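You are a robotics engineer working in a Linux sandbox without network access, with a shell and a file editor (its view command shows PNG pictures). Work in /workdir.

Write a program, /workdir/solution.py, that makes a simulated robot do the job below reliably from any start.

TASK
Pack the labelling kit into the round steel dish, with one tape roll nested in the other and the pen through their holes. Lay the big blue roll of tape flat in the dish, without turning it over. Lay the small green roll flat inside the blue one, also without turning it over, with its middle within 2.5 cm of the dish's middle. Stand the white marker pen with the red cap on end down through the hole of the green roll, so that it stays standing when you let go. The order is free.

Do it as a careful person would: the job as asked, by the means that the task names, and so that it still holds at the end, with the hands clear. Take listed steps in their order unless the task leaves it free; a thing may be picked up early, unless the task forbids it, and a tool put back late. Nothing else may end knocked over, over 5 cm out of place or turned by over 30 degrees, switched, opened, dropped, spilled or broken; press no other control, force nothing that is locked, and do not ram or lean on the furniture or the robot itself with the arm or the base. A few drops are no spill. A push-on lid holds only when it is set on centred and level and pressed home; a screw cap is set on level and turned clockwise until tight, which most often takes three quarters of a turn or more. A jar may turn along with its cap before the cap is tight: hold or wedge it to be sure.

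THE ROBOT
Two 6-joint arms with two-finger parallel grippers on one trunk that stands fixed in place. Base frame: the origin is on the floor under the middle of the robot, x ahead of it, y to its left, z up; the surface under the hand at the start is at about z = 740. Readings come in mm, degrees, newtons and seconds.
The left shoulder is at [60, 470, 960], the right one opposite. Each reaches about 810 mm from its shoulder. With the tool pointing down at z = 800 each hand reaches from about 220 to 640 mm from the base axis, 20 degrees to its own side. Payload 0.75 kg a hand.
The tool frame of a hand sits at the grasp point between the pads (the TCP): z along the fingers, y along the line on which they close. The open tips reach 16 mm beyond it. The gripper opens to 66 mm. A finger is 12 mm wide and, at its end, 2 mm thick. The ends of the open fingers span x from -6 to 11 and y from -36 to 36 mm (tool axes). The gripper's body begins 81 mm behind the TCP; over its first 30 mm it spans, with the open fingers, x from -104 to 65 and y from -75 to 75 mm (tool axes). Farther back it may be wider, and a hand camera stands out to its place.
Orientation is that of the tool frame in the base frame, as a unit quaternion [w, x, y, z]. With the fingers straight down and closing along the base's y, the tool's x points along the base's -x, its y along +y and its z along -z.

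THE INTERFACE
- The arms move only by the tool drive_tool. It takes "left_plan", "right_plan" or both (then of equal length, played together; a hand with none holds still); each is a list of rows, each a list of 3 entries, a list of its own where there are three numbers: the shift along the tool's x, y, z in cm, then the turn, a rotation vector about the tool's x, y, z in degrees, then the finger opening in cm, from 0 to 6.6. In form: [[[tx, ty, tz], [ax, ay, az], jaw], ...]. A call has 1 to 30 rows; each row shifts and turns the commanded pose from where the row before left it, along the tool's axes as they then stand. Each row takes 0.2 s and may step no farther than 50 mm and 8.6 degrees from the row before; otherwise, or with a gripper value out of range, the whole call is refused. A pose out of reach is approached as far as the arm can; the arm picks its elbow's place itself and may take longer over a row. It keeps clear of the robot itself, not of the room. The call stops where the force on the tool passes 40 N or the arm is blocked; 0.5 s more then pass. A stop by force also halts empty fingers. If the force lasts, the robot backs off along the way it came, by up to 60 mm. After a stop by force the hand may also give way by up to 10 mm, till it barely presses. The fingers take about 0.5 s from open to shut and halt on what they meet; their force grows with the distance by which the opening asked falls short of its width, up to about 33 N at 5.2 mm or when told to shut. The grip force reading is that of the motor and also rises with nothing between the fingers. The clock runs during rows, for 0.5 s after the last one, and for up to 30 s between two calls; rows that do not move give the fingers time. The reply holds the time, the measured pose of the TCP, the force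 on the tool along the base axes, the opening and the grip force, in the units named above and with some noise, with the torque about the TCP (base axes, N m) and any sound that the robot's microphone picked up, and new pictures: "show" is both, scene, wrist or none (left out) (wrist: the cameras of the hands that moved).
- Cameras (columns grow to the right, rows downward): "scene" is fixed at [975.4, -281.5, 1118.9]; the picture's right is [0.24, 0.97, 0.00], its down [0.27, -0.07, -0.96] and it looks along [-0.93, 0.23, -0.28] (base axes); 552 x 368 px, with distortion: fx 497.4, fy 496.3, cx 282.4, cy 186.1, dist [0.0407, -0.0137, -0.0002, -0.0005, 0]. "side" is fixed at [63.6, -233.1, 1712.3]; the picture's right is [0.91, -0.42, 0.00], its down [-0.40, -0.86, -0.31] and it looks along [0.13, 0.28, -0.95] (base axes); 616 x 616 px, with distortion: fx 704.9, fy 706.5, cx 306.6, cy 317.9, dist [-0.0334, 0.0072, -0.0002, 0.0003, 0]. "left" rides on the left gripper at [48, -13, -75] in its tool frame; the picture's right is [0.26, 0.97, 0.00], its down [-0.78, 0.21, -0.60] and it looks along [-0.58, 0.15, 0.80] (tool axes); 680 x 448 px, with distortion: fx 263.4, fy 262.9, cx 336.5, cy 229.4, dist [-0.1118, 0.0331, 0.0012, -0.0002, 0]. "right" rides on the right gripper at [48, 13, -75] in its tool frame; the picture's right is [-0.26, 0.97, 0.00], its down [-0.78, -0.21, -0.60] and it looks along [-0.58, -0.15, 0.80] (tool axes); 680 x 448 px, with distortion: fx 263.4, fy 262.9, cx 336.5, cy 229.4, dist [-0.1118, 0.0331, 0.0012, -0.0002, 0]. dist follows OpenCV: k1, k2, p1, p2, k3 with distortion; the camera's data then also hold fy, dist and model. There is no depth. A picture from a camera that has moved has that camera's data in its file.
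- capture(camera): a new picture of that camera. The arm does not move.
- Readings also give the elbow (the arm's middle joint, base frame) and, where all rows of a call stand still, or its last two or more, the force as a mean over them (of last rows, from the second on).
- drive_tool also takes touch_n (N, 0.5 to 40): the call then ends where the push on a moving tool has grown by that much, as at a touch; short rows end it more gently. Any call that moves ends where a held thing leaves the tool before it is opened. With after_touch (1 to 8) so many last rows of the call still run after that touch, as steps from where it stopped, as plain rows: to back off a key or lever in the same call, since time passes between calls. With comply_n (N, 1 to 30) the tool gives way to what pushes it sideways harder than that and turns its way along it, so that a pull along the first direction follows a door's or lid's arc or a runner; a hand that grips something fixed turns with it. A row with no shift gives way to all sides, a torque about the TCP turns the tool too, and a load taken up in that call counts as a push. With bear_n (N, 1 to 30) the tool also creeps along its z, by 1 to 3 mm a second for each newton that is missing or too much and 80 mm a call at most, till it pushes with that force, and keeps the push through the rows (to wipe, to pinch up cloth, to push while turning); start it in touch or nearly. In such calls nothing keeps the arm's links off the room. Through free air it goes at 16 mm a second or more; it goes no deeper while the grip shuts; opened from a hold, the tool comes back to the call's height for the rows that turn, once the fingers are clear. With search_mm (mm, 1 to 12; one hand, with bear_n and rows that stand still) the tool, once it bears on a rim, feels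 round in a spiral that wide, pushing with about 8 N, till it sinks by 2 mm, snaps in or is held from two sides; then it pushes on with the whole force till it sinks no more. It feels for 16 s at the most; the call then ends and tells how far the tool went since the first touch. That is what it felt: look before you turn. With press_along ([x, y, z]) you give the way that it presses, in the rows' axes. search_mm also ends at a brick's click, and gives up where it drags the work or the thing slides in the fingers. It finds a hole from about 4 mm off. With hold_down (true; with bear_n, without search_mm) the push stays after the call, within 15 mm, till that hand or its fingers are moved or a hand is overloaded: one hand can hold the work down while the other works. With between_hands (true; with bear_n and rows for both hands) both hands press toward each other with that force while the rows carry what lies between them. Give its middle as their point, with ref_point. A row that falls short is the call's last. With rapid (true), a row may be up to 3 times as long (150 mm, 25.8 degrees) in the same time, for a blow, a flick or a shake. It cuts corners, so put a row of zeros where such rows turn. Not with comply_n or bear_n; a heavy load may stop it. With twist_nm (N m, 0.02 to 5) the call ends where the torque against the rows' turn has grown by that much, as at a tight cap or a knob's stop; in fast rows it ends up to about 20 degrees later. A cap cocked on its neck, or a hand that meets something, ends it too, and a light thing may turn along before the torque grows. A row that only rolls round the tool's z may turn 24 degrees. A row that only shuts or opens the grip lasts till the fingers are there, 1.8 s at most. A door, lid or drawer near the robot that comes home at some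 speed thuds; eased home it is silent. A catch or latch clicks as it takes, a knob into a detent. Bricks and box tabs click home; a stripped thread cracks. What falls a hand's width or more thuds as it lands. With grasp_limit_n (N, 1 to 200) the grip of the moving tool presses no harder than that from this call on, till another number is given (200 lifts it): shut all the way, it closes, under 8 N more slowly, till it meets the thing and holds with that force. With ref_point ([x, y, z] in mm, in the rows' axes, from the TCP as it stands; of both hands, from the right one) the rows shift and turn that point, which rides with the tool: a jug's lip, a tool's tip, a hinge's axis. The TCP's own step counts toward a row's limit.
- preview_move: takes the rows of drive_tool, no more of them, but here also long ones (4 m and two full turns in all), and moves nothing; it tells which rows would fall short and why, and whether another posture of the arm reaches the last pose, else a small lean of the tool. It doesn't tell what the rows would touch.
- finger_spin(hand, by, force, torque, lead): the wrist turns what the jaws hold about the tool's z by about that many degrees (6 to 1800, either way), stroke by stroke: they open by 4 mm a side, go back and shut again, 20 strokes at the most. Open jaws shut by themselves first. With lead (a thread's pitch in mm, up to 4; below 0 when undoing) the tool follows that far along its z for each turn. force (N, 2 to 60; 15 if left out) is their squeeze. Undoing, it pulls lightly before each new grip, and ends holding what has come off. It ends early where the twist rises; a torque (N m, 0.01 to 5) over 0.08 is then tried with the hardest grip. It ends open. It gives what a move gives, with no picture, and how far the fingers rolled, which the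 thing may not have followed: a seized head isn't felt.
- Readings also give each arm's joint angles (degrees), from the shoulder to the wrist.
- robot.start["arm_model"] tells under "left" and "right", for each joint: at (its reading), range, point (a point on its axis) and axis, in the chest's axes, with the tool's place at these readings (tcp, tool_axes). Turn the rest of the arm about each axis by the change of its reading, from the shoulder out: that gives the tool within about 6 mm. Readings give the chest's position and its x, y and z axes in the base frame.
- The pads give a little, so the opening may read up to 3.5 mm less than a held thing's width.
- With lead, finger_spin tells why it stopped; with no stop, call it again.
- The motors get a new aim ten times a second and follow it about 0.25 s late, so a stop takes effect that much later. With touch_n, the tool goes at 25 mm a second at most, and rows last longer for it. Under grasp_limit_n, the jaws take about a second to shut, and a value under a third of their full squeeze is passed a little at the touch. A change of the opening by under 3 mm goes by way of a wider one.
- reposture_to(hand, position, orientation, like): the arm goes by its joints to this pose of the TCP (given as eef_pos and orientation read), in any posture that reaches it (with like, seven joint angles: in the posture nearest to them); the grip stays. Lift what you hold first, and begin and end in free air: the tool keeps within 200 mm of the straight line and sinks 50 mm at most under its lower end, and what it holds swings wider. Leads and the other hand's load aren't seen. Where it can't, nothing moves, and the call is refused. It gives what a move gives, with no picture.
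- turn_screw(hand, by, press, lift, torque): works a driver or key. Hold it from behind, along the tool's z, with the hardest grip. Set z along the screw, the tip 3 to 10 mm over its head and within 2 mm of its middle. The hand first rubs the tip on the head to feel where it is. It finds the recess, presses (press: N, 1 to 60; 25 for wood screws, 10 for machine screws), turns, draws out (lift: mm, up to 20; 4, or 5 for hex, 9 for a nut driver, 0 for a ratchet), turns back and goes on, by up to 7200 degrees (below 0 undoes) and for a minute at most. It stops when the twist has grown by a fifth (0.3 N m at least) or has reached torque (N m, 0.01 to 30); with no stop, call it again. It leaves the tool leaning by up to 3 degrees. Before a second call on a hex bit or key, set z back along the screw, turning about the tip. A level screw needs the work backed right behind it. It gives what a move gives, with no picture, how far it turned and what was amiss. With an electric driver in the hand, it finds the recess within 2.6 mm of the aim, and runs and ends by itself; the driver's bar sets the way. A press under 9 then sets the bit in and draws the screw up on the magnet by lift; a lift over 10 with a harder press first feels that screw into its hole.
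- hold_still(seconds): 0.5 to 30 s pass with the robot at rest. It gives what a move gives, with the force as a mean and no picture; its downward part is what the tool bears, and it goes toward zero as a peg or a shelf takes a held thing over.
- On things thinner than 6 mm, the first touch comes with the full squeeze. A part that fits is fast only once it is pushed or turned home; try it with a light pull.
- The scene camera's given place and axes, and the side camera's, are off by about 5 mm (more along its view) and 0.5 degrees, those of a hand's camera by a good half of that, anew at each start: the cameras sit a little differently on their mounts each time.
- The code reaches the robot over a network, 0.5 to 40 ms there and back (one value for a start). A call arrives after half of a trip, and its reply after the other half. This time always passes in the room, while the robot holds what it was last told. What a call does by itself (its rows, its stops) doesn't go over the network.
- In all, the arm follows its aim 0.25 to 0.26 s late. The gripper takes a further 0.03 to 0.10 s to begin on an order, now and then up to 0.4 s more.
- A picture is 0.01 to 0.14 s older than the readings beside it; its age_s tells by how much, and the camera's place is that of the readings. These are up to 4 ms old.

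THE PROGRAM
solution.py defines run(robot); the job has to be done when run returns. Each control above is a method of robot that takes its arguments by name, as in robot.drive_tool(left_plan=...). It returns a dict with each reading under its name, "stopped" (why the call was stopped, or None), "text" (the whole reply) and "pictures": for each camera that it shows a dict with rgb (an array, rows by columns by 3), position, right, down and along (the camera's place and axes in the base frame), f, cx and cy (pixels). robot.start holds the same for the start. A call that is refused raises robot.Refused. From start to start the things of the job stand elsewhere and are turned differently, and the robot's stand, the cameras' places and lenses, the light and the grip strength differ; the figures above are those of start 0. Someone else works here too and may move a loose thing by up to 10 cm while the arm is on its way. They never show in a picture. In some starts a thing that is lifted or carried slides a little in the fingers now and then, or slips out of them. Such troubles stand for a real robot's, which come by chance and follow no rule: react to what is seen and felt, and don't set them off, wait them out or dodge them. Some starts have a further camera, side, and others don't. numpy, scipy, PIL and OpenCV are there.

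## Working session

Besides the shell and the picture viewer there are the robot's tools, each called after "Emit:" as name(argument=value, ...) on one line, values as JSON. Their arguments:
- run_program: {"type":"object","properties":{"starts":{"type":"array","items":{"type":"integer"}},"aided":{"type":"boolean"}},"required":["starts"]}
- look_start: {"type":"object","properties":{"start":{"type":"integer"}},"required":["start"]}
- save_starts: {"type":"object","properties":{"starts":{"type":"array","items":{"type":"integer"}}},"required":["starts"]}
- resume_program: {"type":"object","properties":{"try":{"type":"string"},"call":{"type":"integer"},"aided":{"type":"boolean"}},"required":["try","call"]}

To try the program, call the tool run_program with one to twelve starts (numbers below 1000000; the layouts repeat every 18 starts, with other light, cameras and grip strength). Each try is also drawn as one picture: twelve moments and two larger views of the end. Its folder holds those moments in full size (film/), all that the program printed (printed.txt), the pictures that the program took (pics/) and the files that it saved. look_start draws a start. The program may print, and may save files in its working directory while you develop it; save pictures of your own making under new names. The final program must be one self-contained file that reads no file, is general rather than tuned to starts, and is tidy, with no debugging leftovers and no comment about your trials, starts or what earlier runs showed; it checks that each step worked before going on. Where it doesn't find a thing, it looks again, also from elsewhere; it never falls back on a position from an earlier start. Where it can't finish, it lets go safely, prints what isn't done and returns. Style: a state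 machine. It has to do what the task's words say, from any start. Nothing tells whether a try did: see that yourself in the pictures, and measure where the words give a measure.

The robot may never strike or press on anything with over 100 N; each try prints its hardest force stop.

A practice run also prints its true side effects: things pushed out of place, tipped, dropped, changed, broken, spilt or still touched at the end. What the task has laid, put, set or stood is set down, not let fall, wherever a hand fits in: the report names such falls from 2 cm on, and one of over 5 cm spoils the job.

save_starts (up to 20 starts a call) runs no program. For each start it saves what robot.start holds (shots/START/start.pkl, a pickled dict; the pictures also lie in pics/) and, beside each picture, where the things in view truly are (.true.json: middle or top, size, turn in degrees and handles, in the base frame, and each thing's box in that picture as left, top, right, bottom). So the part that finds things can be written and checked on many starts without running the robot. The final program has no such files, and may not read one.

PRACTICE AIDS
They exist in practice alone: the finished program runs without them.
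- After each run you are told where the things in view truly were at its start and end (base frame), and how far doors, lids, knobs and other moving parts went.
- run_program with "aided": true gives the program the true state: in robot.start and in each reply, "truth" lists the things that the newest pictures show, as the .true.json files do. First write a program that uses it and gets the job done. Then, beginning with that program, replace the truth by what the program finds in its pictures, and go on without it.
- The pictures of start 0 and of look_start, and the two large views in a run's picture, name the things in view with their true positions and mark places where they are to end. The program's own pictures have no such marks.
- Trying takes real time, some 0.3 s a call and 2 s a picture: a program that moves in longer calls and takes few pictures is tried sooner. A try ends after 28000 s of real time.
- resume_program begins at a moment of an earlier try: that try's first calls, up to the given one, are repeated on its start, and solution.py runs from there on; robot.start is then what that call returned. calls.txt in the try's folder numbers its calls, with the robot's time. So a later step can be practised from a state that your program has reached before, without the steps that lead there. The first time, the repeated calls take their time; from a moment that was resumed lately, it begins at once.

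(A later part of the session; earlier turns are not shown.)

```bash
cd /workdir; awk '/^LOST green/{f=1} f{print} /^APPROACH pen/{exit}' runs/015_start24/trace.txt | grep -v "^CHOOSE\|where\|^SEARCH\|MEAS" | sed "s/'dish'.*'green'/green/; s/, 'pen'.*//" | cut -c1-140 | sed -n 12,56p
```

```text
   inspect blue [3.8 1.7 0. ] 0.0
   inspect green [-2.7 -0.3  0. ] 0.3
APPROACH green call 181 t 361.5
  mv 182 l [438. 114. 970.] err [-0.8 -1.1  2.2] [-0.4 -0.   0. ] q [ 32.  16.  95.  44.  46. -73.] o 66.0 F [ 1. -0. -1.] 
  mv 183 l [ 300.  350. 1000.] err [-1.   2.4  3.2] [-0.3 -1.1  0.9] q [ 26. -17. 119.  -0.  77.  27.] o 66.0 F [-2.  1. -0.] 
  mv 184 r [459. -75. 886.] err [-1.6 -0.7 -1.1] [-0.5  0.3  0.3] q [44. 33. 78.  3. 50. -9.] o 65.9 F [-9. -9. -2.] 
  pic call 185 ['right'] {'blue': [472.0, -32.0, 766.0], green: [469.0, -33.0, 763.0]
    fit green 1 [469.  -35.8 771.4] [-0.2  0.9 57.3] s3.3
GRASP green call 185 t 374.6
  mv 186 r [478. -62. 819.] err [-0.2 -1.7  0.5] [-0.   0.3 -0. ] q [44. 43. 73.  3. 45. -9.] o 19.1 F [-12. -11.  -1.] 
  pic call 187 ['right'] {'blue': [472.0, -32.0, 766.0], green: [469.0, -33.0, 763.0]
    fit green 1 [468.9 -34.6 772. ] [ 0.   1.1 57.3] s2.6
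  mv 188 r [488. -50. 777.] err [-0.2  3.2  5.1] [ 0.4 -0.4  0.3] q [44. 50. 67.  2. 43. -9.] o 19.0 F [6. 8. 3.] 
  pic call 189 ['right'] {'blue': [474.0, -32.0, 766.0], green: [469.0, -33.0, 763.0]
    fit green 1 NONE
BACK_OFF green call 189 t 380.5
  mv 191 r [472. -64. 848.] err [-1.2 -0.9 -5.7] [-0.5  0.5  0.1] q [44. 40. 74.  2. 47. -9.] o 19.1 F [11. 11. -1.] 
APPROACH green call 191 t 383.5
  mv 192 r [423. -38. 885.] err [ 0.6 -1.6 -3.5] [-0.4 -0.1 -0.1] q [52. 34. 76. -7. 51. 16.] o 65.9 F [ 9. 12.  1.] 
  pic call 193 ['right'] {'blue': [473.0, -35.0, 766.0], green: [469.0, -33.0, 763.0]
    fit green 1 [470.2 -36.  772.6] [-0.3  1.1 57.3] s3.3
GRASP green call 193 t 387.9
  mv 194 r [443. -26. 819.] err [-1.1 -0.3  0.5] [-0.1  0.2 -0.1] q [51. 44. 72. -7. 46. 15.] o 20.1 F [ -9. -11.  -1.] 
  pic call 195 ['right'] {'blue': [473.0, -35.0, 766.0], green: [469.0, -33.0, 763.0]
    fit green 1 [470.1 -34.8 772.9] [-0.   1.1 57.3] s2.8
  mv 196 r [455. -16. 777.] err [ 1.3  7.9 20. ] [ 1.4 -1.1  0.4] q [51. 49. 66. -6. 44. 15.] o 20.1 F [-4. -2. 13.] 
  pic call 197 ['right'] {'blue': [473.0, -29.0, 767.0], green: [469.0, -33.0, 764.0]
    fit green 1 [470.6 -33.7 772.8] [-0.   1.2 57.3] s2.6
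  mv 198 r [455. -15. 777.] err [ 1.8  7.6 20. ] [ 1.7 -1.1  0. ] q [51. 50. 65. -6. 45. 15.] o 19.9 F [ 4.  8. 14.] 
BACK_OFF green call 199 t 397.6
  mv 201 r [437. -24. 857.] err [-0.3  1.1 -1.4] [-0.3  0.  -0. ] q [52. 40. 72. -7. 49. 16.] o 20.0 F [6. 7. 0.] 
APPROACH green call 201 t 401.3
  mv 202 r [431. -54. 886.] err [-0.   0.6 -0.5] [ 0.1 -0.2 -0.2] q [ 47.  33.  78.   5.  51. -17.] o 65.8 F [ 8. 10.  2.] 
  pic call 203 ['right'] {'blue': [469.0, -29.0, 766.0], green: [469.0, -35.0, 763.0]
    fit green 1 [468.8 -37.5 772.3] [-0.2  1.1 57.3] s3.1
GRASP green call 203 t 405.9
  mv 204 r [440. -39. 819.] err [-0.9 -0.8 -2.1] [-0.5  0.1 -0.1] q [ 47.  42.  76.   5.  44. -18.] o 20.0 F [-7. -8. -3.] 
  pic call 205 ['right'] {'blue': [469.0, -29.0, 766.0], green: [469.0, -35.0, 763.0]
    fit green 1 [468.8 -36.2 772.5] [-0.1  1.1 57.3] s2.4
  mv 206 r [448. -25. 777.] err [3.7 0.9 5.6] [ 0.6 -0.6 -0.1] q [ 47.  48.  70.   6.  42. -18.] o 20.0 F [0. 0. 2.] 
  pic call 207 ['right'] {'blue': [468.0, -29.0, 766.0], green: [469.0, -35.0, 763.0]
    fit green 1 NONE
BACK_OFF green call 207 t 412.0
  mv 209 r [439. -44. 848.] err [ 1.2 -0.9  1.1] [-0.1 -0.  -0.1] q [ 47.  38.  77.   6.  46. -18.] o 20.0 F [ 6.  4. -1.] 
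APPROACH pen call 209 t 414.9
```

```bash
cd /workdir; ls; wc -l src/*; cat build.sh; cat src/p0_head.py; cat src/p4_job.py
```

```text
__pycache__
build.sh
dev
mont.py
pics
runs
shots
solution.py
src
src_v1
src_v2
start0
tools_list.py
v
  134 src/p0_head.py
  391 src/p1_vision.py
  192 src/p2_arm.py
  185 src/p3_plan.py
  334 src/p4_job.py
 1236 total
#!/bin/bash
cd /workdir
cat src/p0_head.py src/p1_vision.py src/p2_arm.py src/p3_plan.py src/p4_job.py > solution.py
[ "$1" = final ] || cat dev/trace.py >> solution.py
[ "$1" = hook ] && cat dev/hook.py >> solution.py
python3 -c "import ast;ast.parse(open('solution.py').read())" && wc -l solution.py
"""Pack the labelling kit: blue roll into the dish, green roll into the blue one, pen on end in the green one.

A hand picks each thing under its own camera. While it sets the thing down, the camera of the other hand
measures the thing against its target. Lengths are in mm and angles in degrees, in the base frame.
"""
import copy
from collections import Counter, namedtuple
from enum import Enum, auto
from itertools import product, takewhile

import cv2
import numpy as np
from scipy.spatial.transform import Rotation

AHEAD, LEFT, UP = np.eye(3)

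TABLE_Z = 740.0
BENCH = (150.0, 700.0, -520.0, 520.0)           # the part of the table that is searched: x and y bounds
TRUNK_FRONT, TRUNK_TOP = 172.0, 833.0           # the slab that carries the arms
DISH_RADIUS, DISH_FLOOR_RADIUS, DISH_FOOT_RADIUS = 75.0, 63.0, 65.0
# The dish's rim above the table, above its floor and above the foot of its outer wall.
DISH_HEIGHT, DISH_DEPTH, DISH_FOOT_DEPTH = 41.0, 27.0, 29.0
FLOOR_Z = TABLE_Z + DISH_HEIGHT - DISH_DEPTH

# outer, core and hole are radii; bite is how far the finger tips reach down the wall.
Roll = namedtuple("Roll", "outer core hole height bite")
ROLLS = {"blue": Roll(56.0, 41.3, 38.0, 25.0, 16.0), "green": Roll(31.0, 20.4, 17.4, 19.0, 12.0)}

# Along the pen from its flat tail: red plug, white barrel, dark collar, red cap.
PEN_PLUG, PEN_COLLAR, PEN_CAP, PEN_LENGTH = 8.2, 85.5, 88.0, 135.0
PEN_PLUG_RADIUS, PEN_RADIUS, PEN_CAP_RADIUS, PEN_TIP_RADIUS = 8.2, 8.5, 8.9, 6.5

# Each thing as a tube: its inner and outer radius, and its ends along its axis.
SECTIONS = {"dish": (DISH_RADIUS - 5, DISH_RADIUS, -DISH_HEIGHT, 0), "pen": (0, PEN_CAP_RADIUS, 0, PEN_LENGTH),
            **{name: (roll.hole, roll.outer, -roll.height, 0) for name, roll in ROLLS.items()}}

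# Of a roll or the dish: the middle of its top, and its axis. Of the pen: its tail, and the way to its cap.
Pose = namedtuple("Pose", "point axis")
# The TCP and the tool's axes.
Hand = namedtuple("Hand", "point axes")

FULL_OPENING = 66.0
FINGER_MIDDLE, FINGER_REACH = 3.0, 16.0         # the finger tips along the tool's x and z
CAMERA_PLACE = np.array([48.0, 0.0, -75.0])


# ---------------------------------------------------------------- geometry

def unit(v):
    return v / np.linalg.norm(v, axis=-1, keepdims=True)


def turn(vector):
    """The rotation matrix of a rotation vector."""
    return cv2.Rodrigues(np.radians(np.asarray(vector, float)))[0]


def turn_between(start, end):
    """The rotation vector, in base axes, that takes one rotation matrix to another."""
    return Rotation.from_matrix(end @ start.T).as_rotvec(degrees=True)


def angle(a, b):
    return np.degrees(np.arctan2(np.linalg.norm(np.cross(a, b)), a @ b))


def swing(a, b):
    """The smallest rotation that takes direction a to direction b."""
    normal = np.cross(a, b)
    return turn(normal * angle(a, b) / max(np.linalg.norm(normal), 1e-12))


def heading(degrees):
    return np.array([np.cos(np.radians(degrees)), np.sin(np.radians(degrees)), 0.0])


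def across(v, axis):
    """The part of v that is square to the axis."""
    return v - np.multiply.outer(v @ axis, axis)


def spokes(axis, count):
    """Directions evenly spread round an axis."""
    phase = np.arange(count) * 2 * np.pi / count
    return np.column_stack([np.cos(phase), np.sin(phase), 0 * phase]) @ swing(UP, axis).T


def level_distance(a, b):
    return np.linalg.norm((a - b)[..., :2], axis=-1)


def middle(name, pose):
    return pose.point + (PEN_LENGTH / 2 * pose.axis if name == "pen" else 0)


def distance_to(name, pose, points):
    """How far points are from a thing; 0 inside it."""
    inner, outer, low, high = SECTIONS[name]
    along = (points - pose.point) @ pose.axis
    radial = np.linalg.norm(across(points - pose.point, pose.axis), axis=-1)
    return np.hypot(radial - radial.clip(inner, outer), along - along.clip(low, high))


def lies(pose):
    """Whether the pen is about level."""
    return abs(pose.axis[2]) < 0.4


def hand_axes(head, tilt=0.0):
    """Fingers down with the camera facing the heading, then tilted toward that heading."""
    return turn(head * UP) @ np.diag([-1.0, 1.0, -1.0]) @ turn(-tilt * LEFT)


def raised(hand, height):
    return Hand(hand.point + height * UP, hand.axes)


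def backed(hand, distance):
    return Hand(hand.point - distance * hand.axes[:, 2], hand.axes)


def grip_of(pose, hand):
    """A pose in the tool's frame."""
    return Pose(hand.axes.T @ (pose.point - hand.point), hand.axes.T @ pose.axis)


def pose_of(grip, hand):
    return Pose(hand.point + hand.axes @ grip.point, hand.axes @ grip.axis)


def hand_for(pose, grip, axes):
    """The hand that has a thing in this pose by this grip, turned as little as can be from the given axes."""
    axes = swing(axes @ grip.axis, pose.axis) @ axes
    return Hand(pose.point - axes @ grip.point, axes)


# ---------------------------------------------------------------- the job

class State(Enum):
    CHOOSE = auto()         # take up the first thing that isn't in place
    SEARCH = auto()         # find it and the dish
    APPROACH = auto()       # plan, and look at it from close by
    GRASP = auto()          # go down to it, shut the fingers and lift it
    BACK_OFF = auto()       # leave it, to try again
    CARRY = auto()          # bring it over the dish and the other hand's camera beside it
    LOWER = auto()          # steer it down onto its seat
    RISE = auto()           # take it up again, to come at the seat anew
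    RELEASE = auto()        # let go and draw back
    INSPECT = auto()        # measure all that should be in place by now
    LOST = auto()           # it has left the fingers
    PUT_DOWN = auto()       # lay it on the table again
    FINISH = auto()         # hands clear, and tell what isn't done


TASKS = {"blue": "the blue roll is not laid flat in the dish",
         "green": "the green roll is not laid flat in the blue one",
         "pen": "the pen is not standing in the green roll"}
ATTEMPTS = 14                   # for each thing
RETAKES = 3                     # attempts at a thing that has fallen into its place
EVIDENCE = {"dish": 2.8, "blue": 1.0, "green": 1.0, "pen": 1.0}          # the support that a search asks for
LIFT = HOVER + FLOOR_Z - TABLE_Z                # a thing is carried this high over the table
LEVELS = (36.0, 9.0, -2.0)      # heights over its seat at which a thing is measured on its way down
LOOKOUTS = [(x, y, head, tilt) for x, y in ((280, 180), (420, 180), (300, 330)) for head in (0, -50)
            for tilt in (0, 25)]


class Job:
    def __init__(self, robot):
        self.robot = robot
        self.where = {}                     # the last known pose of each thing
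        self.arms = [Arm(robot, side, Room(self.where)) for side in ("left", "right")]
        self.unused = {camera: View(picture) for camera, picture in robot.start["pictures"].items()}
        self.fixed_cameras = [camera for camera in robot.start["pictures"] if camera in ("side", "scene")]
        self.free_spot = None               # where the blue roll has lain
        self.done = []                      # the things that are in place
        self.attempts = Counter()
        self.retakes = 0
        self.doubts = Counter()             # how much more evidence than usual a sighting needs
        self.name = None                    # the thing in work
        self.holder = self.watcher = None
        self.plan = None
        self.grip = None                    # the thing's pose in the holder's tool frame, as last measured
        self.stations = []                  # pairs of hands for the watcher

    def run(self):
        state = State.CHOOSE
        while state:
            state = getattr(self, state.name.lower())()

    # States

    def choose(self):
        if self.retakes and self.name in self.done:
            self.retakes -= 1
            return State.APPROACH
        self.retakes = 0
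        self.name = next((name for name in THINGS if name not in self.done), None)
        if self.name is None or self.attempts[self.name] >= ATTEMPTS:
            return State.FINISH
        self.attempts[self.name] += 1
        return State.SEARCH

    def search(self):
        if "dish" in self.where and self.name in self.where:
            return State.APPROACH
        sightings = {name: [] for name in ("dish", *THINGS) if name not in self.where}
        for views in self.surveys():
            for name, fits in sightings.items():
                fits += [fit for camera, view in views.items()
                         if (fit := sight(name, view, camera in self.fixed_cameras))]
                if pose := agreed(fits, EVIDENCE[name] + self.doubts[name]):
                    self.where[name] = pose
            if "dish" in self.where and self.name in self.where:
                return State.APPROACH
        return State.SEARCH if self.doubts.pop(self.name, 0) else State.FINISH

    def approach(self):
        self.plan = plan_job(self.arms, self.name, self.where, self.free_spot if self.name != "blue" else None)
        if self.plan is None:
            return self.forget()
        self.holder, self.grip = self.plan.arm, self.plan.grip
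        self.watcher = next(arm for arm in self.arms if arm is not self.holder)
        self.watcher.park()
        self.holder.jaw = FULL_OPENING
        if not self.holder.travel(lookout(self.name, self.plan.pick)):
            return State.BACK_OFF
        expected = self.where[self.name]
        fit = seek(self.name, [self.holder.look()], expected)
        if fit is None:
            self.holder.misses.append(self.plan.pick)
            return self.forget()
        self.where[self.name] = fit.pose
        if level_distance(fit.pose.point, expected.point) > 45 or angle(fit.pose.axis, expected.axis) > 15:
            return State.CHOOSE
        return State.GRASP

    def grasp(self):
        arm, pick = self.holder, self.plan.pick
        arm.jaw = self.plan.gape
        for distance, tolerance in ((45.0, 12.0), (0.0, 8.0)):
            expected = self.where[self.name]
            pick = hand_for(expected, self.grip, pick.axes)
            arrived = arm.move(backed(pick, distance), 12.0, touching=distance == 0)
            fit = arrived and best_fit(self.name, [arm.look()], [expected], (10, 10, 5), 1.5)
            if not fit or np.linalg.norm(fit.pose.point - expected.point) > tolerance:
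                return State.BACK_OFF
            self.where[self.name] = fit.pose
        pick = hand_for(self.where[self.name], self.grip, pick.axes)
        arm.move(raised(pick, -2.0 if self.name == "pen" else 0.0), 4.0, touching=True)
        arm.set_jaw(0.0)
        if not self.holds():
            return State.BACK_OFF
        self.plan = self.plan._replace(pick=arm.hand)
        self.done = list(takewhile(lambda name: name != self.name, self.done))
        pose = self.where.pop(self.name)
        if self.name == "blue" and level_distance(pose.point, self.where["dish"].point) > 2 * DISH_RADIUS:
            self.free_spot = pose.point
        self.lift_load()
        if not self.holds():
            return State.LOST
        return State.PUT_DOWN if self.plan.rest else State.CARRY

    def back_off(self):
        arm = self.holder
        arm.misses.append(self.plan.pick)
        arm.set_jaw(self.plan.gape)
        arm.move(backed(arm.hand, 70.0))
        return State.CHOOSE

    def carry(self):
        arm, dish = self.holder, self.where["dish"].point
        for hand, _, _ in ranked(seatings(arm, self.name, self.grip, dish), arm.joints):
            taken = np.vstack([arm.hull(hand), arm.hull(raised(hand, HOVER))])
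            if stations := plan_stations(self.watcher, dish, taken):
                self.stations = stations
                arrived = arm.travel(raised(hand, HOVER), load_points(self.name, self.grip))
                if not self.holds():
                    return State.LOST
                return State.LOWER if arrived else State.PUT_DOWN
        return State.PUT_DOWN

    def lower(self):
        arm, thing = self.holder, THINGS[self.name]
        dish, level, height = self.where["dish"].point, -1, np.inf
        for _ in range(14):
            self.where[self.name] = pose_of(self.grip, arm.hand)
            seen = self.watch()
            del self.where[self.name]
            arm.set_jaw(0.0)
            if not self.holds():
                return State.LOST
            if self.name not in seen or thing.base not in seen:
                arm.misses.append(self.plan.pick)
                if not seen:
                    del self.where["dish"]
                return State.PUT_DOWN
            pose, goal = seen[self.name], seat(self.name, seen[thing.base].point)
            self.grip = grip_of(pose, arm.hand)
            before, height, tilt = height, pose.point[2] - goal.point[2], angle(pose.axis, UP)
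            if level_distance(self.where["dish"].point, dish) > 50:
                return State.RISE
            shy = thing.shy * unit(across(arm.hand.axes[:, 1] * np.sign(self.grip.point[1]), UP))

            def aim(rise):
                return goal.point + rise * UP + shy * np.clip(1 - rise / 50, 0, 1)

            off = level_distance(pose.point, aim(height))
            print("   lower", level, "h %.1f off %.1f tilt %.1f" % (height, off, tilt), (pose.point - aim(height)).round(1))
            resting = level == len(LEVELS) - 1 and (height < 2 or before - 1 < height < 4)
            if resting and off < 5 and tilt < (2.0 if self.name == "pen" else 4.0):
                return State.RELEASE
            if level > 0 and (off > 7 or tilt > 6 or height > LEVELS[level] + 10):
                level = 0
                arm.move(raised(arm.hand, LEVELS[0] - height), 6.0, touching=True)
            elif level < 0 or off < 2.5 and tilt < 2.0:
                level = min(level + 1, len(LEVELS) - 1)
            target = hand_for(Pose(aim(LEVELS[level]), UP), self.grip, arm.hand.axes)
            if arm.ease(target) < -15:
                return State.RISE
            arm.move(target, 6.0, touching=level > 0)
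        return State.PUT_DOWN

    def rise(self):
        self.lift_load()
        self.attempts[self.name] += 1
        return State.CARRY if self.attempts[self.name] < ATTEMPTS else State.PUT_DOWN

    def release(self):
        arm = self.holder
        self.where[self.name] = pose_of(self.grip, arm.hand)
        arm.set_jaw(FULL_OPENING if self.name == "pen" else THINGS[self.name].width + 4)
        arm.move(backed(arm.hand, 30.0), 6.0, touching=True)
        arm.move(backed(arm.hand, 40.0))
        arm.park()
        return State.INSPECT

    def inspect(self):
        seen = self.watch()
        self.done = list(takewhile(lambda name: in_place(name, seen) if {name, THINGS[name].base} <= set(seen)
                                   else name in self.done, THINGS))
        for name in THINGS:
            if name in seen:
                print("   inspect", name, (seen[name].point - seat(name, seen[THINGS[name].base].point).point).round(1)
                      if THINGS[name].base in seen else None, angle(seen[name].axis, UP).round(1))
        return State.CHOOSE if self.name in seen else self.forget()

    def lost(self):
        pose, goal = pose_of(self.grip, self.holder.hand), seat(self.name, self.where["dish"].point)
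        self.holder.park()
        if level_distance(middle(self.name, pose), goal.point) > DISH_RADIUS or not self.stations:
            return State.CHOOSE
        self.where[self.name] = goal
        self.retakes = RETAKES if pose.point[2] - goal.point[2] > 15 else 0
        return State.INSPECT

    def put_down(self):
        arm, rest = self.holder, self.plan.rest or self.plan.pick
        self.lift_load()
        arm.travel(raised(rest, LIFT), load_points(self.name, self.grip))
        arm.move(raised(rest, -6.0 if self.plan.rest else -2.0), 8.0, touching=True)
        arm.set_jaw(self.plan.gape)
        arm.move(backed(arm.hand, LOOK_DISTANCE))
        self.where[self.name] = pose_of(self.plan.grip, rest)
        return State.CHOOSE

    def finish(self):
        for arm in self.arms:
            arm.park()
        for name, task in TASKS.items():
            if name not in self.done:
                print("Not done:", task)
        return None

    # Helpers

    def forget(self):
        """Have the thing in work searched for anew, and more thoroughly, unless it is in its place."""
        if self.name not in self.done:
            del self.where[self.name]
            self.doubts[self.name] += 2
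        return State.CHOOSE

    def lift_load(self):
        """Bring the held thing up to the height for carrying, and the watcher out of its way."""
        arm = self.holder
        lowest = on_hand(load_points(self.name, self.grip), arm.hand)[:, 2].min()
        arm.move(raised(arm.hand, max(TABLE_Z + LIFT - lowest, 30)), 12.0)
        self.watcher.park()

    def holds(self):
        """Whether the holder's fingers are as far apart as the thing in work is wide."""
        return abs(self.holder.opening - THINGS[self.name].width + 1) < 6

    def surveys(self):
        """Ever more views of the bench: those of the start, then from the fixed cameras, then from the hands."""
        views, self.unused = self.unused, {}
        yield views
        for arm in self.arms:
            arm.park()
        yield {camera: View(self.robot.capture(camera=camera)["pictures"][camera]) for camera in self.fixed_cameras}
        for x, y, head, tilt in LOOKOUTS:
            for arm in self.arms:
                side = np.sign(arm.shoulder[1])
                arm.travel(Hand(np.array([x, side * y, TABLE_Z + 230]), hand_axes(side * head, tilt)))
                yield {arm.side: arm.look()}

    def watch(self):
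        """Measure the dish, what is in it and the thing in work; from further stations if it or its base is missed."""
        seen = {}
        for _ in self.stations:
            views = []
            for station in self.stations[0]:
                if np.linalg.norm(station.point - self.watcher.hand.point) > 15:
                    self.watcher.travel(station)
                views.append(self.watcher.look())
            self.stations[0].reverse()
            expected = {name: self.where[name] for name in ("dish", self.name)}
            expected.update({name: seat(name, expected["dish"].point) for name in self.done})
            seen = max(measure(views, expected, THINGS[self.name].anchor), seen, key=len)
            if {self.name, THINGS[self.name].base} <= set(seen):
                break
            self.stations.append(self.stations.pop(0))
        self.where.update(seen)
        return seen


def sight(name, view, fixed):
    """Find a thing anywhere on the bench. A hand's camera, unlike a fixed one, may be some degrees off level."""
    z = TABLE_Z + HEIGHTS[name]
    found = None
    for rise in (0,) if fixed else (0, 25):
        guesses = paired_guesses(view, z + rise) if name == "pen" else round_guesses(name, view, z + rise, BENCH)
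        if fit := best_fit(name, [view], on_bench(guesses), *(((15, 15, 2), 1.0) if fixed else ())):
            pose = fit.pose
            if name != "pen" and not fixed and angle(pose.axis, UP) < 8:
                pose = levelled(view, pose)[1]
            found = Fit(Pose(np.r_[pose.point[:2], z], unit(across(pose.axis, UP)) if name == "pen" else UP), fit.support)
            break
    if (name in ROLLS or name == "pen" and not fixed) and (found is None or found.support < 1.8):
        guesses = cap_guesses(view, z + DISH_HEIGHT) if name == "pen" else leaning_guesses(name, view)
        fit = best_fit(name, [view], on_bench(guesses))
        if fit and on_bench([fit.pose]) and fit.support > (found.support if found else 1) + 0.5:
            return fit
    return found


def on_bench(poses):
    return [pose for pose in poses if BENCH[0] < pose.point[0] < BENCH[1] and BENCH[2] < pose.point[1] < BENCH[3]
            and -40 < pose.point[2] - TABLE_Z < 120]


def agreed(fits, evidence):
    """The pose on which the best supported group of fits agrees; None if that isn't enough to go by."""
    groups = [[fit for fit in fits if level_distance(fit.pose.point, other.pose.point) < 50] for other in fits]
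    group = max(groups, key=lambda group: sum(fit.support for fit in group), default=[])
    if sum(fit.support for fit in group) < evidence:
        return None
    return Pose(np.median([fit.pose.point for fit in group], axis=0), max(group, key=lambda fit: fit.support).pose.axis)


def in_place(name, seen):
    """Whether a thing is seen upright on its seat."""
    pose, goal = seen[name], seat(name, seen[THINGS[name].base].point)
    return level_distance(pose.point, goal.point) < 12 and abs(pose.point[2] - goal.point[2]) < 5 and angle(pose.axis, UP) < 6


def run(robot):
    Job(robot).run()
```

```bash
cd /workdir; cat src/p2_arm.py; cat dev/hook.py; cat dev/ed.py
```

```text
# ---------------------------------------------------------------- the arms

JOINTS = [0, 1, 3, 4, 5, 6]                     # the readings that belong to real joints
FOREARM_TO_TOOL = turn(90 * LEFT)
# Corners of the hand's body in the tool's frame: motor housing, camera, finger rail and wrist.
BODY = np.array([(x, side * y, z) for side in (-1, 1)
                 for x, y, z in ((-104, 25, -81), (-104, 25, -140), (65, 25, -70), (-25, 75, -81), (25, 75, -81),
                                 (-45, 45, -150), (45, 45, -150), (-45, 45, -220), (45, 45, -220))], float)
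# Points up the back of a finger, from its inner face.
FINGER_BACK = np.array([(3, 2, 16), (6, 8, 6), (8, 12, -4), (8, 20, -25)], float)
TIPS = np.array([(0, side * 36, FINGER_REACH) for side in (-1, 1)], float)


class Room:
    """What the hands keep above: small things on the table, the dish, the pen, the trunk and gear round the bench."""

    def __init__(self, where):
        self.where = where

    def headroom(self, points):
        x, y, z = points.T
        top = np.full(len(points), TABLE_Z + 35)
        if dish := self.where.get("dish"):
            top[level_distance(points, dish.point) < DISH_RADIUS + 45] = TABLE_Z + DISH_HEIGHT + 10
        if (pen := self.where.get("pen")) and not lies(pen):
            top[level_distance(points, middle("pen", pen)) < 70] = pen.point[2] + PEN_LENGTH + 25
        top[x < TRUNK_FRONT + 20] = TRUNK_TOP + 20
        far = max([BENCH[1] - 40] + [pose.point[0] + 130 for pose in self.where.values()])
        top[(x > far) | (abs(y) > BENCH[3] - 40)] = TABLE_Z + 160
        return (z - top).min()


def on_hand(points, hand):
    return hand.point + points @ hand.axes.T


class Arm:
    """One arm with its hand and camera. Its wrist is always bent the same way, well clear of straight."""

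    def __init__(self, robot, side, room):
        self.robot, self.side, self.room = robot, side, room
        model = robot.start["arm_model"][side]
        points = np.array(model["point"])
        upper = points[3] - points[1]
        self.shoulder = robot.start["chest position"] + points[1]
        self.lengths = np.linalg.norm([upper, points[5] - points[3], model["tcp"] - points[5]], axis=1)
        self.crook = angle(upper, UP) * np.sign(upper[0]) - model["at"][1]
        self.mirror = model["axis"][0][2]
        self.limits = np.array(model["range"])[JOINTS].T
        # A joint rests within `slack` of its command less `trim`; both are refined from each move.
        self.trim = np.array([0.0, -0.3, 0.0, 0.0, 0.0, 0.0])
        self.slack = np.array([0.15, 0.85, 0.4, 0.5, 0.3, 0.5])
        self.camera_shifts = []
        self.misses = []                        # the hands at which a pick has gone wrong
        self.jaw = FULL_OPENING
        self.read(robot.start)
        self.command = self.joints
        self.calibrate(robot.start["pictures"][side])

    # Kinematics

    def forward(self, joints):
        waist, shoulder, elbow, roll, bend, spin = joints
        plane = turn(self.mirror * waist * UP)
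        forearm = plane @ turn((shoulder + elbow - 90) * LEFT)
        axes = (forearm @ turn(self.mirror * roll * AHEAD) @ turn(bend * LEFT) @ turn(self.mirror * spin * AHEAD)
                @ FOREARM_TO_TOOL)
        links = np.array([(plane @ turn((shoulder + self.crook) * LEFT))[:, 2], forearm[:, 0], axes[:, 2]])
        return Hand(self.shoulder + self.lengths @ links, axes)

    def wrist(self, hand):
        """The way from the shoulder to the wrist."""
        return hand.point - self.lengths[2] * hand.axes[:, 2] - self.shoulder

    def inverse(self, hand):
        """The joint angles for a hand, which is drawn in toward the shoulder if it is out of reach."""
        upper, lower, _ = self.lengths
        wrist = self.wrist(hand)
        span = min(np.linalg.norm(wrist), upper + lower - 3)
        waist = np.degrees(np.arctan2(wrist[1], wrist[0]))
        shoulder = angle(wrist, UP) - np.degrees(np.arccos((upper ** 2 + span ** 2 - lower ** 2) / (2 * upper * span)))
        elbow = np.degrees(np.arccos((span ** 2 - upper ** 2 - lower ** 2) / (2 * upper * lower)))
        rest = (turn(waist * UP) @ turn((shoulder + elbow - 90) * LEFT)).T @ hand.axes @ FOREARM_TO_TOOL.T
        roll, spin = np.degrees([np.arctan2(rest[1, 0], -rest[2, 0]), np.arctan2(rest[0, 1], rest[0, 2])])
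        return np.array([self.mirror * waist, shoulder - self.crook, elbow + self.crook,
                         self.mirror * roll, angle(rest[:, 0], AHEAD), self.mirror * spin])

    def ease(self, hand):
        """How much room the arm has at this hand, in degrees and mm; below 0 it can't work there."""
        joints, corners = self.inverse(hand), on_hand(BODY, hand)
        return min((joints - self.limits[0]).min() - 8, (self.limits[1] - joints).min() - 8, joints[4] - 20,
                   self.lengths[:2].sum() - np.linalg.norm(self.wrist(hand)) - 15,
                   level_distance(corners, self.shoulder).min() - 130, self.room.headroom(corners))

    def hull(self, hand):
        """Points that stand for the hand and the forearm."""
        shoulder = self.inverse(hand)[:2]
        elbow = self.shoulder + self.lengths[0] * (turn(self.mirror * shoulder[0] * UP)
                                                   @ turn((shoulder[1] + self.crook) * LEFT))[:, 2]
        return np.vstack([on_hand(BODY, hand), on_hand(TIPS, hand),
                          np.linspace(self.shoulder + self.wrist(hand), elbow, 6)])

    # Motion

    def read(self, reply):
        w, x, y, z = reply[self.side + "_orientation"]
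        self.hand = Hand(np.array(reply[self.side + "_eef_pos"], float), Rotation.from_quat([x, y, z, w]).as_matrix())
        self.joints = self.inverse(self.hand)
        self.opening = reply[self.side + "_opening"]

    def drive(self, path):
        """Command a path of joint angles. False if the robot ended it early."""
        hands = [self.forward(self.command)]
        for start, end in zip([self.command] + path, path):
            last, goal = hands[-1], self.forward(end)
            pieces = 1 + int(max(np.linalg.norm(goal.point - last.point) / 40,
                                 np.linalg.norm(turn_between(last.axes, goal.axes)) / 7))
            hands += [self.forward(joints) for joints in np.linspace(start, end, pieces + 1)[1:]]
        rows = [[(a.axes.T @ (b.point - a.point) / 10).tolist(), (a.axes.T @ turn_between(a.axes, b.axes)).tolist(),
                 self.jaw / 10] for a, b in zip(hands, hands[1:])]
        for first in range(0, len(rows), 30):
            reply = self.robot.drive_tool(**{self.side + "_plan": rows[first:first + 30]})
            self.read(reply)
            if reply["stopped"] or "out of reach" in reply["text"]:
                self.command = self.joints
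                return False
        self.command = path[-1]
        return True

    def route(self, goal, step):
        """Hands along the straight line to the goal, turned the way that the joints would turn them."""
        end = self.inverse(goal)
        count = 1 + int(max(np.linalg.norm(goal.point - self.hand.point) / step, abs(end - self.joints).max() / 6,
                            np.linalg.norm(turn_between(self.hand.axes, goal.axes)) / 5))
        return [Hand(point, self.forward(joints).axes) for point, joints
                in zip(np.linspace(self.hand.point, goal.point, count + 1), np.linspace(self.joints, end, count + 1))]

    def move(self, goal, step=25.0, touching=False):
        """Move straight to the goal, leading each joint by its friction. False if the robot ended it early."""
        path = np.clip([self.inverse(hand) for hand in self.route(goal, step)],
                       self.limits[0] + 4, self.limits[1] - 4)
        ways = np.clip(np.diff(path, axis=0) * (len(path) - 1) / 0.15, -1, 1)
        led = list(path[1:] + self.trim + ways * self.slack)
        if not self.drive(led + led[-1:] * 2 + [path[-1] + self.trim]):
            return False
        miss = path[-1] - self.joints
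        if not touching:
            miss = 0.3 * np.clip(miss, -1, 1)
            self.trim = np.clip(self.trim + miss, -2, 2)
            self.slack = np.clip(self.slack + miss * ways[-1], 0, 1.5)
        return True

    def travel(self, goal, load=np.zeros((0, 3))):
        """Move to the goal, over whatever may be in the way of the hand and its load."""
        points = np.vstack([BODY, TIPS, load])
        lift = -min(self.room.headroom(on_hand(points, hand)) for hand in self.route(goal, 25.0))
        stops = [raised(self.hand, lift), raised(goal, lift)] if lift > 0 else []
        return all(self.move(stop) for stop in stops + [goal])

    def park(self):
        """Rise, then go to the arm's own side with the fingers open."""
        home = Hand(np.array([300.0, np.sign(self.shoulder[1]) * 350.0, TABLE_Z + 260]), hand_axes(0))
        for _ in range(3):
            if np.linalg.norm(self.hand.point - home.point) < 20:
                return
            if self.hand.point[2] < home.point[2] - 40:
                self.move(raised(self.hand, min(home.point[2] - 30 - self.hand.point[2], 70)))
            self.jaw = FULL_OPENING
            self.travel(home)

    def set_jaw(self, opening):
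        self.jaw = opening
        return self.drive([self.command] * 3)

    # The camera

    def calibrate(self, picture):
        """Find how the camera sits on its mount, from where the open fingers show."""
        view = View(picture).moved(self.hand.axes.T, self.hand.point, -self.hand.point)
        pose, (shares,) = fit_outline(finger_outline, [view], Pose(np.zeros(3), UP), (20, 20, 20), 0.01)
        if np.mean(list(shares.values())) > 0.6:
            self.camera_shifts.append(-pose.point)

    def look(self):
        reply = self.robot.drive_tool(**{self.side + "_plan": [[[0, 0, 0], [0, 0, 0], self.jaw / 10]]}, show="wrist")
        self.read(reply)
        picture = reply["pictures"][self.side]
        if self.opening > FULL_OPENING - 1:
            self.calibrate(picture)
        return View(picture).moved(shift=self.hand.axes @ np.median(self.camera_shifts or [np.zeros(3)], axis=0))

# ================= development only: made-up troubles to exercise the recovery
_HOOK=dict(drop=('blue','green','pen'), noside=True, topple=False)
_rng=np.random.default_rng()
_JOB=[None]; _FIRED=set(); _WHEN={}
_init=Job.__init__
def _hinit(self, robot):
    _JOB[0]=self
    if _HOOK['noside']:
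        robot.start=dict(robot.start); robot.start['pictures']={k:v for k,v in robot.start['pictures'].items() if k!='side'}
    for n in _HOOK['drop']: _WHEN[n]=(_rng.choice(_HOOK.get('when',['carry','carry','hover','low'])),_rng.uniform(0.4,1.0))
    _init(self, robot)
Job.__init__=_hinit
_dt=_Robot.drive_tool
def _hdrive(s, **k):
    j=_JOB[0]
    if j is not None and getattr(j,'holder',None) and j.name in _WHEN and j.name not in _FIRED:
        key=j.holder.side+'_plan'; when,f=_WHEN[j.name]
        if key in k and (when=='carry' and _STATE[0]=='CARRY' and len(k[key])>6 or when=='hover' and _STATE[0]=='LOWER' or when=='low' and _STATE[0]=='LOWER' and len(k[key])>3):
            _FIRED.add(j.name); rows=k[key][:max(1,int((len(k[key])-3)*f))]
            rows=rows[:24]+[[[0,0,0],[0,0,0],4.5]]*3+[[[0,0,0],[0,0,0],0]]*3
            rep=dict(_dt(s,**{key:rows})); rep['stopped']='hook'
            print('  !! HOOK drop',j.name,when,round(f,2),'call',s.n,np.round(rep[j.holder.side+'_eef_pos']))
            return rep
    return _dt(s,**k)
_Robot.drive_tool=_hdrive
_rel=Job.release
def _hrel(self):
    if _HOOK['topple'] and self.name=='pen' and 'topple' not in _FIRED:
        _FIRED.add('topple'); p=pose_of(self.grip,self.holder.hand); a=turn(12*heading(_rng.uniform(0,360)))@UP
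        self.holder.move(hand_for(Pose(p.point+2*UP,a),self.grip,self.holder.hand.axes),6.0,touching=True); print('  !! HOOK topple',a)
    return _rel(self)
Job.release=_hrel
def sub(f,a,b,n=1):
    f='/workdir/src/'+f; s=open(f).read(); assert s.count(a)>=1,(f,a); assert n==0 or s.count(a)==n,(f,a,s.count(a)); open(f,'w').write(s.replace(a,b))
def rep(f,start,end,new):
    f='/workdir/src/'+f; s=open(f).read(); a=s.index(start); b=s.index(end,a+1) if end else len(s); open(f,'w').write(s[:a]+new+s[b:])
P0,P1,P2,P3,P4='p0_head.py','p1_vision.py','p2_arm.py','p3_plan.py','p4_job.py'
```

```bash
cd /workdir; cat src/p3_plan.py
```

```text
# ---------------------------------------------------------------- planning

# base: what the thing goes into. anchor: the ring on which the watching camera gets its bearings.
# width: the thing between the fingers. gape: their opening on the way in.
# shy: how far off its base's middle a roll is set, to leave room for the finger outside its wall.
Thing = namedtuple("Thing", "base anchor width gape shy")
THINGS = {"blue": Thing("dish", "dish", 18.0, 40.0, 2.0),
          "green": Thing("blue", "blue", 13.6, 33.0, 5.0),
          "pen": Thing("green", "blue", 17.0, 33.0, 0.0)}
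# How high a thing's point is above what it rests on.
HEIGHTS = {"dish": DISH_HEIGHT, "blue": ROLLS["blue"].height, "green": ROLLS["green"].height, "pen": PEN_RADIUS}
PLAY = 3.0                      # the least gap between an open finger and the thing that it takes
PEN_HOLD = 78.0                 # the fingers take the barrel this far from the tail
LOOK_DISTANCE = 115.0           # the hand first looks at a thing from this far back
HOVER = 55.0                    # a thing arrives this high over its seat
AWKWARD = 130.0                 # from this cost on, a plan with a stop on the table is tried as well

# rest: the hand that lays the thing down on the way, if it can't go straight to its seat.
Plan = namedtuple("Plan", "cost arm grip gape pick rest")
# A hand, its joint angles and its cost.
Option = namedtuple("Option", "hand joints cost")


def grips(name):
    """The ways to hold a thing, as its pose in the tool's frame, each with its cost."""
    for side in (-1, 1):
        if name in ROLLS:
            roll = ROLLS[name]
            wall = np.array([FINGER_MIDDLE, side * (roll.outer + roll.hole) / 2, FINGER_REACH - roll.bite * 2 / 3])
            for tilt in range(-30, 31, 10):
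                axis = turn(tilt * LEFT) @ -UP
                yield Pose(wall + roll.bite / 3 * axis, axis), abs(tilt)
        else:
            for tilt in (-33, -18, 0, 12, 18, 25, 33, 42):
                axis = turn(side * tilt * LEFT) @ (side * AHEAD)
                under = np.cross(side * axis, LEFT)
                corner = np.array([FINGER_MIDDLE + 4 * np.sign(under[0]), 0, FINGER_REACH])
                yield Pose((corner @ under - PEN_RADIUS) / under[2] * UP - PEN_HOLD * axis, axis), abs(tilt)


def hands_for(pose, grip):
    """The hands, all round, that have a thing in this pose by this grip. A lying pen is taken from above."""
    axes = hand_for(pose, grip, hand_axes(np.degrees(np.arctan2(pose.axis[1], pose.axis[0])))).axes
    hands = [hand_for(pose, grip, turn(degrees * pose.axis) @ axes) for degrees in range(0, 360, 10)]
    return [hand for hand in hands if not lies(pose) or abs(hand.axes[2, 1]) < 0.4 and hand.axes[2, 2] < 0]


def seat(name, base_point):
    """Where a thing is to end."""
    return Pose(np.r_[base_point[:2], FLOOR_Z + (ROLLS[name].height if name in ROLLS else 0)], UP)


def on_table(name, spot):
    """The poses in which a thing can lie on a spot of the table."""
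    point = np.r_[spot[:2], TABLE_Z + HEIGHTS[name]]
    if name in ROLLS:
        return [Pose(point, UP)]
    return [Pose(point - PEN_LENGTH / 2 * axis, axis) for axis in spokes(UP, 12)]


def lookout(name, pick):
    """The hand, short of the pick, that has the whole thing in its camera's view."""
    hand = backed(pick, LOOK_DISTANCE)
    if name in ROLLS:
        return hand
    return Hand(hand.point + 25 * hand.axes[:, 0], hand.axes @ turn(7 * LEFT))


def load_points(name, grip):
    """The lowest points of a held thing, in the tool's frame."""
    if name in ROLLS:
        return grip.point - ROLLS[name].height * grip.axis + ROLLS[name].outer * spokes(grip.axis, 8)
    return grip.point + np.outer([0, PEN_LENGTH], grip.axis)


def strain(ease):
    return 1.5 * max(25 - ease, 0)


def options(arm, pose, grip):
    """The hands with which an arm can have a thing in this pose and lift it. Level finger tips cost least."""
    found = []
    for hand in hands_for(pose, grip):
        ease = arm.ease(hand)
        if ease >= 0 and (ease := min(ease, arm.ease(raised(hand, HOVER)) + 10)) >= 0:
            found.append(Option(hand, arm.inverse(hand), strain(ease) + 700 * hand.axes[2, 1] ** 2))
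    return found


def seatings(arm, name, grip, dish):
    """The options for seating a thing; those on the arm's own side leave more room for the other hand."""
    return [option._replace(cost=option.cost - 15 * option.hand.axes[:, 2] @ unit(dish - arm.shoulder))
            for option in options(arm, seat(name, dish), grip)]


def ranked(choices, joints):
    """Options from the cheapest on, counting the turns of the wrist from the given joint angles."""
    return sorted((option._replace(cost=option.cost + 0.05 * abs(option.joints - joints)[3:].sum())
                   for option in choices), key=lambda option: option.cost)


def finger_room(name, hand, where):
    """How near the tips and the backs of the fingers, opened just enough for a thing, come to the other things."""
    backs = FINGER_BACK + (THINGS[name].width / 2 + PLAY) * LEFT
    points = on_hand(np.array([backs, backs * [1, -1, 1]]), hand)
    gaps = np.min([distance_to(other, pose, points) for other, pose in where.items() if other != name], axis=(0, 1))
    return gaps[0], gaps.min()


def repetition(arm, hand):
    """The cost of a pick that is like earlier ones that have gone wrong."""
    return 50 * sum(np.linalg.norm(miss.point - hand.point) < 35
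                    and np.linalg.norm(turn_between(miss.axes, hand.axes)) < 18 for miss in arm.misses)


def cheapest(arms, name, where, ends_for):
    """The best plan for taking a thing up and bringing it to one of the ends; None if there is none."""
    plans = []
    for arm in arms:
        for grip, grip_cost in grips(name):
            picks = ranked(options(arm, where[name], grip), arm.joints)
            ends = ends_for(arm, grip) if picks else []
            for pick in picks if ends else []:
                end = ranked(ends, pick.joints)[0]
                at_tips, room = finger_room(name, pick.hand, where)
                if at_tips > 0:
                    crowding = 2 * max(30 - room, 0) + 12 * max(10 - at_tips, 0)
                    gape = min(THINGS[name].width + 2 * max(room, PLAY), THINGS[name].gape)
                    plans.append(Plan(grip_cost + pick.cost + end.cost + crowding + repetition(arm, pick.hand),
                                      arm, grip, gape, pick.hand, end.hand))
    return min(plans, key=lambda plan: plan.cost, default=None)


def plan_direct(arms, name, where):
    plan = cheapest(arms, name, where, lambda arm, grip: seatings(arm, name, grip, where["dish"].point))
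    return plan and plan._replace(rest=None)


def plan_job(arms, name, where, spot):
    """The best plan for a thing: straight to its seat or, if that is too awkward, by way of a free spot."""
    direct = plan_direct(arms, name, where)
    if direct and direct.cost < AWKWARD or spot is None:
        return direct
    onward = [(pose, plan.cost) for pose in on_table(name, spot)
              if (plan := plan_direct(arms, name, {**where, name: pose})) and plan.cost < AWKWARD]
    detour = cheapest(arms, name, where, lambda arm, grip: [option._replace(cost=option.cost + cost / 2)
                                                            for pose, cost in onward
                                                            for option in options(arm, pose, grip)])
    return min(filter(None, (direct, detour)), key=lambda plan: plan.cost, default=None)


def hidden(dish, eye):
    """How much of the dish's near side lies behind the trunk's edge for a camera."""
    shadow = TRUNK_FRONT + max(TRUNK_FRONT - eye[0], 0) * (TRUNK_TOP - dish[2]) / (eye[2] - TRUNK_TOP)
    return max(shadow + 15 - (dish[0] - DISH_RADIUS), 0)


def plan_stations(watcher, target, taken):
    """Up to three pairs of hands from which the watcher sees the target past its fingers, clear of the taken points."""
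    elevation, aim = 36.0, 12.0
    stations = {}
    for head in range(0, 360, 10):
        axes = hand_axes(head, 90 - elevation - aim)
        sight = hand_axes(head, 90 - elevation)[:, 2]
        options = []
        for distance in range(250, 400, 20):
            hand = Hand(target - distance * sight - axes @ CAMERA_PLACE, axes)
            ease = watcher.ease(hand)
            if ease >= 0 and np.linalg.norm(watcher.hull(hand)[:, None] - taken, axis=-1).min() > 80:
                options.append((distance + strain(ease) + 4 * hidden(target, target - distance * sight), hand))
        if options:
            stations[head] = min(options, key=lambda option: option[0])
    pairs = []
    for head, (cost, hand) in stations.items():
        for apart in (30, 40, 50):
            if other := stations.get((head + apart) % 360):
                swinging = abs(watcher.inverse(hand) - watcher.inverse(other[1])).sum()
                pairs.append((cost + other[0] + 0.3 * swinging - apart, heading(head + apart / 2), [hand, other[1]]))
    chosen = []
    for _, facing, pair in sorted(pairs, key=lambda pair: pair[0]):
        if all(angle(facing, other) > 19 for other, _ in chosen):
            chosen.append((facing, pair))
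    return [pair for _, pair in chosen[:3]]
```

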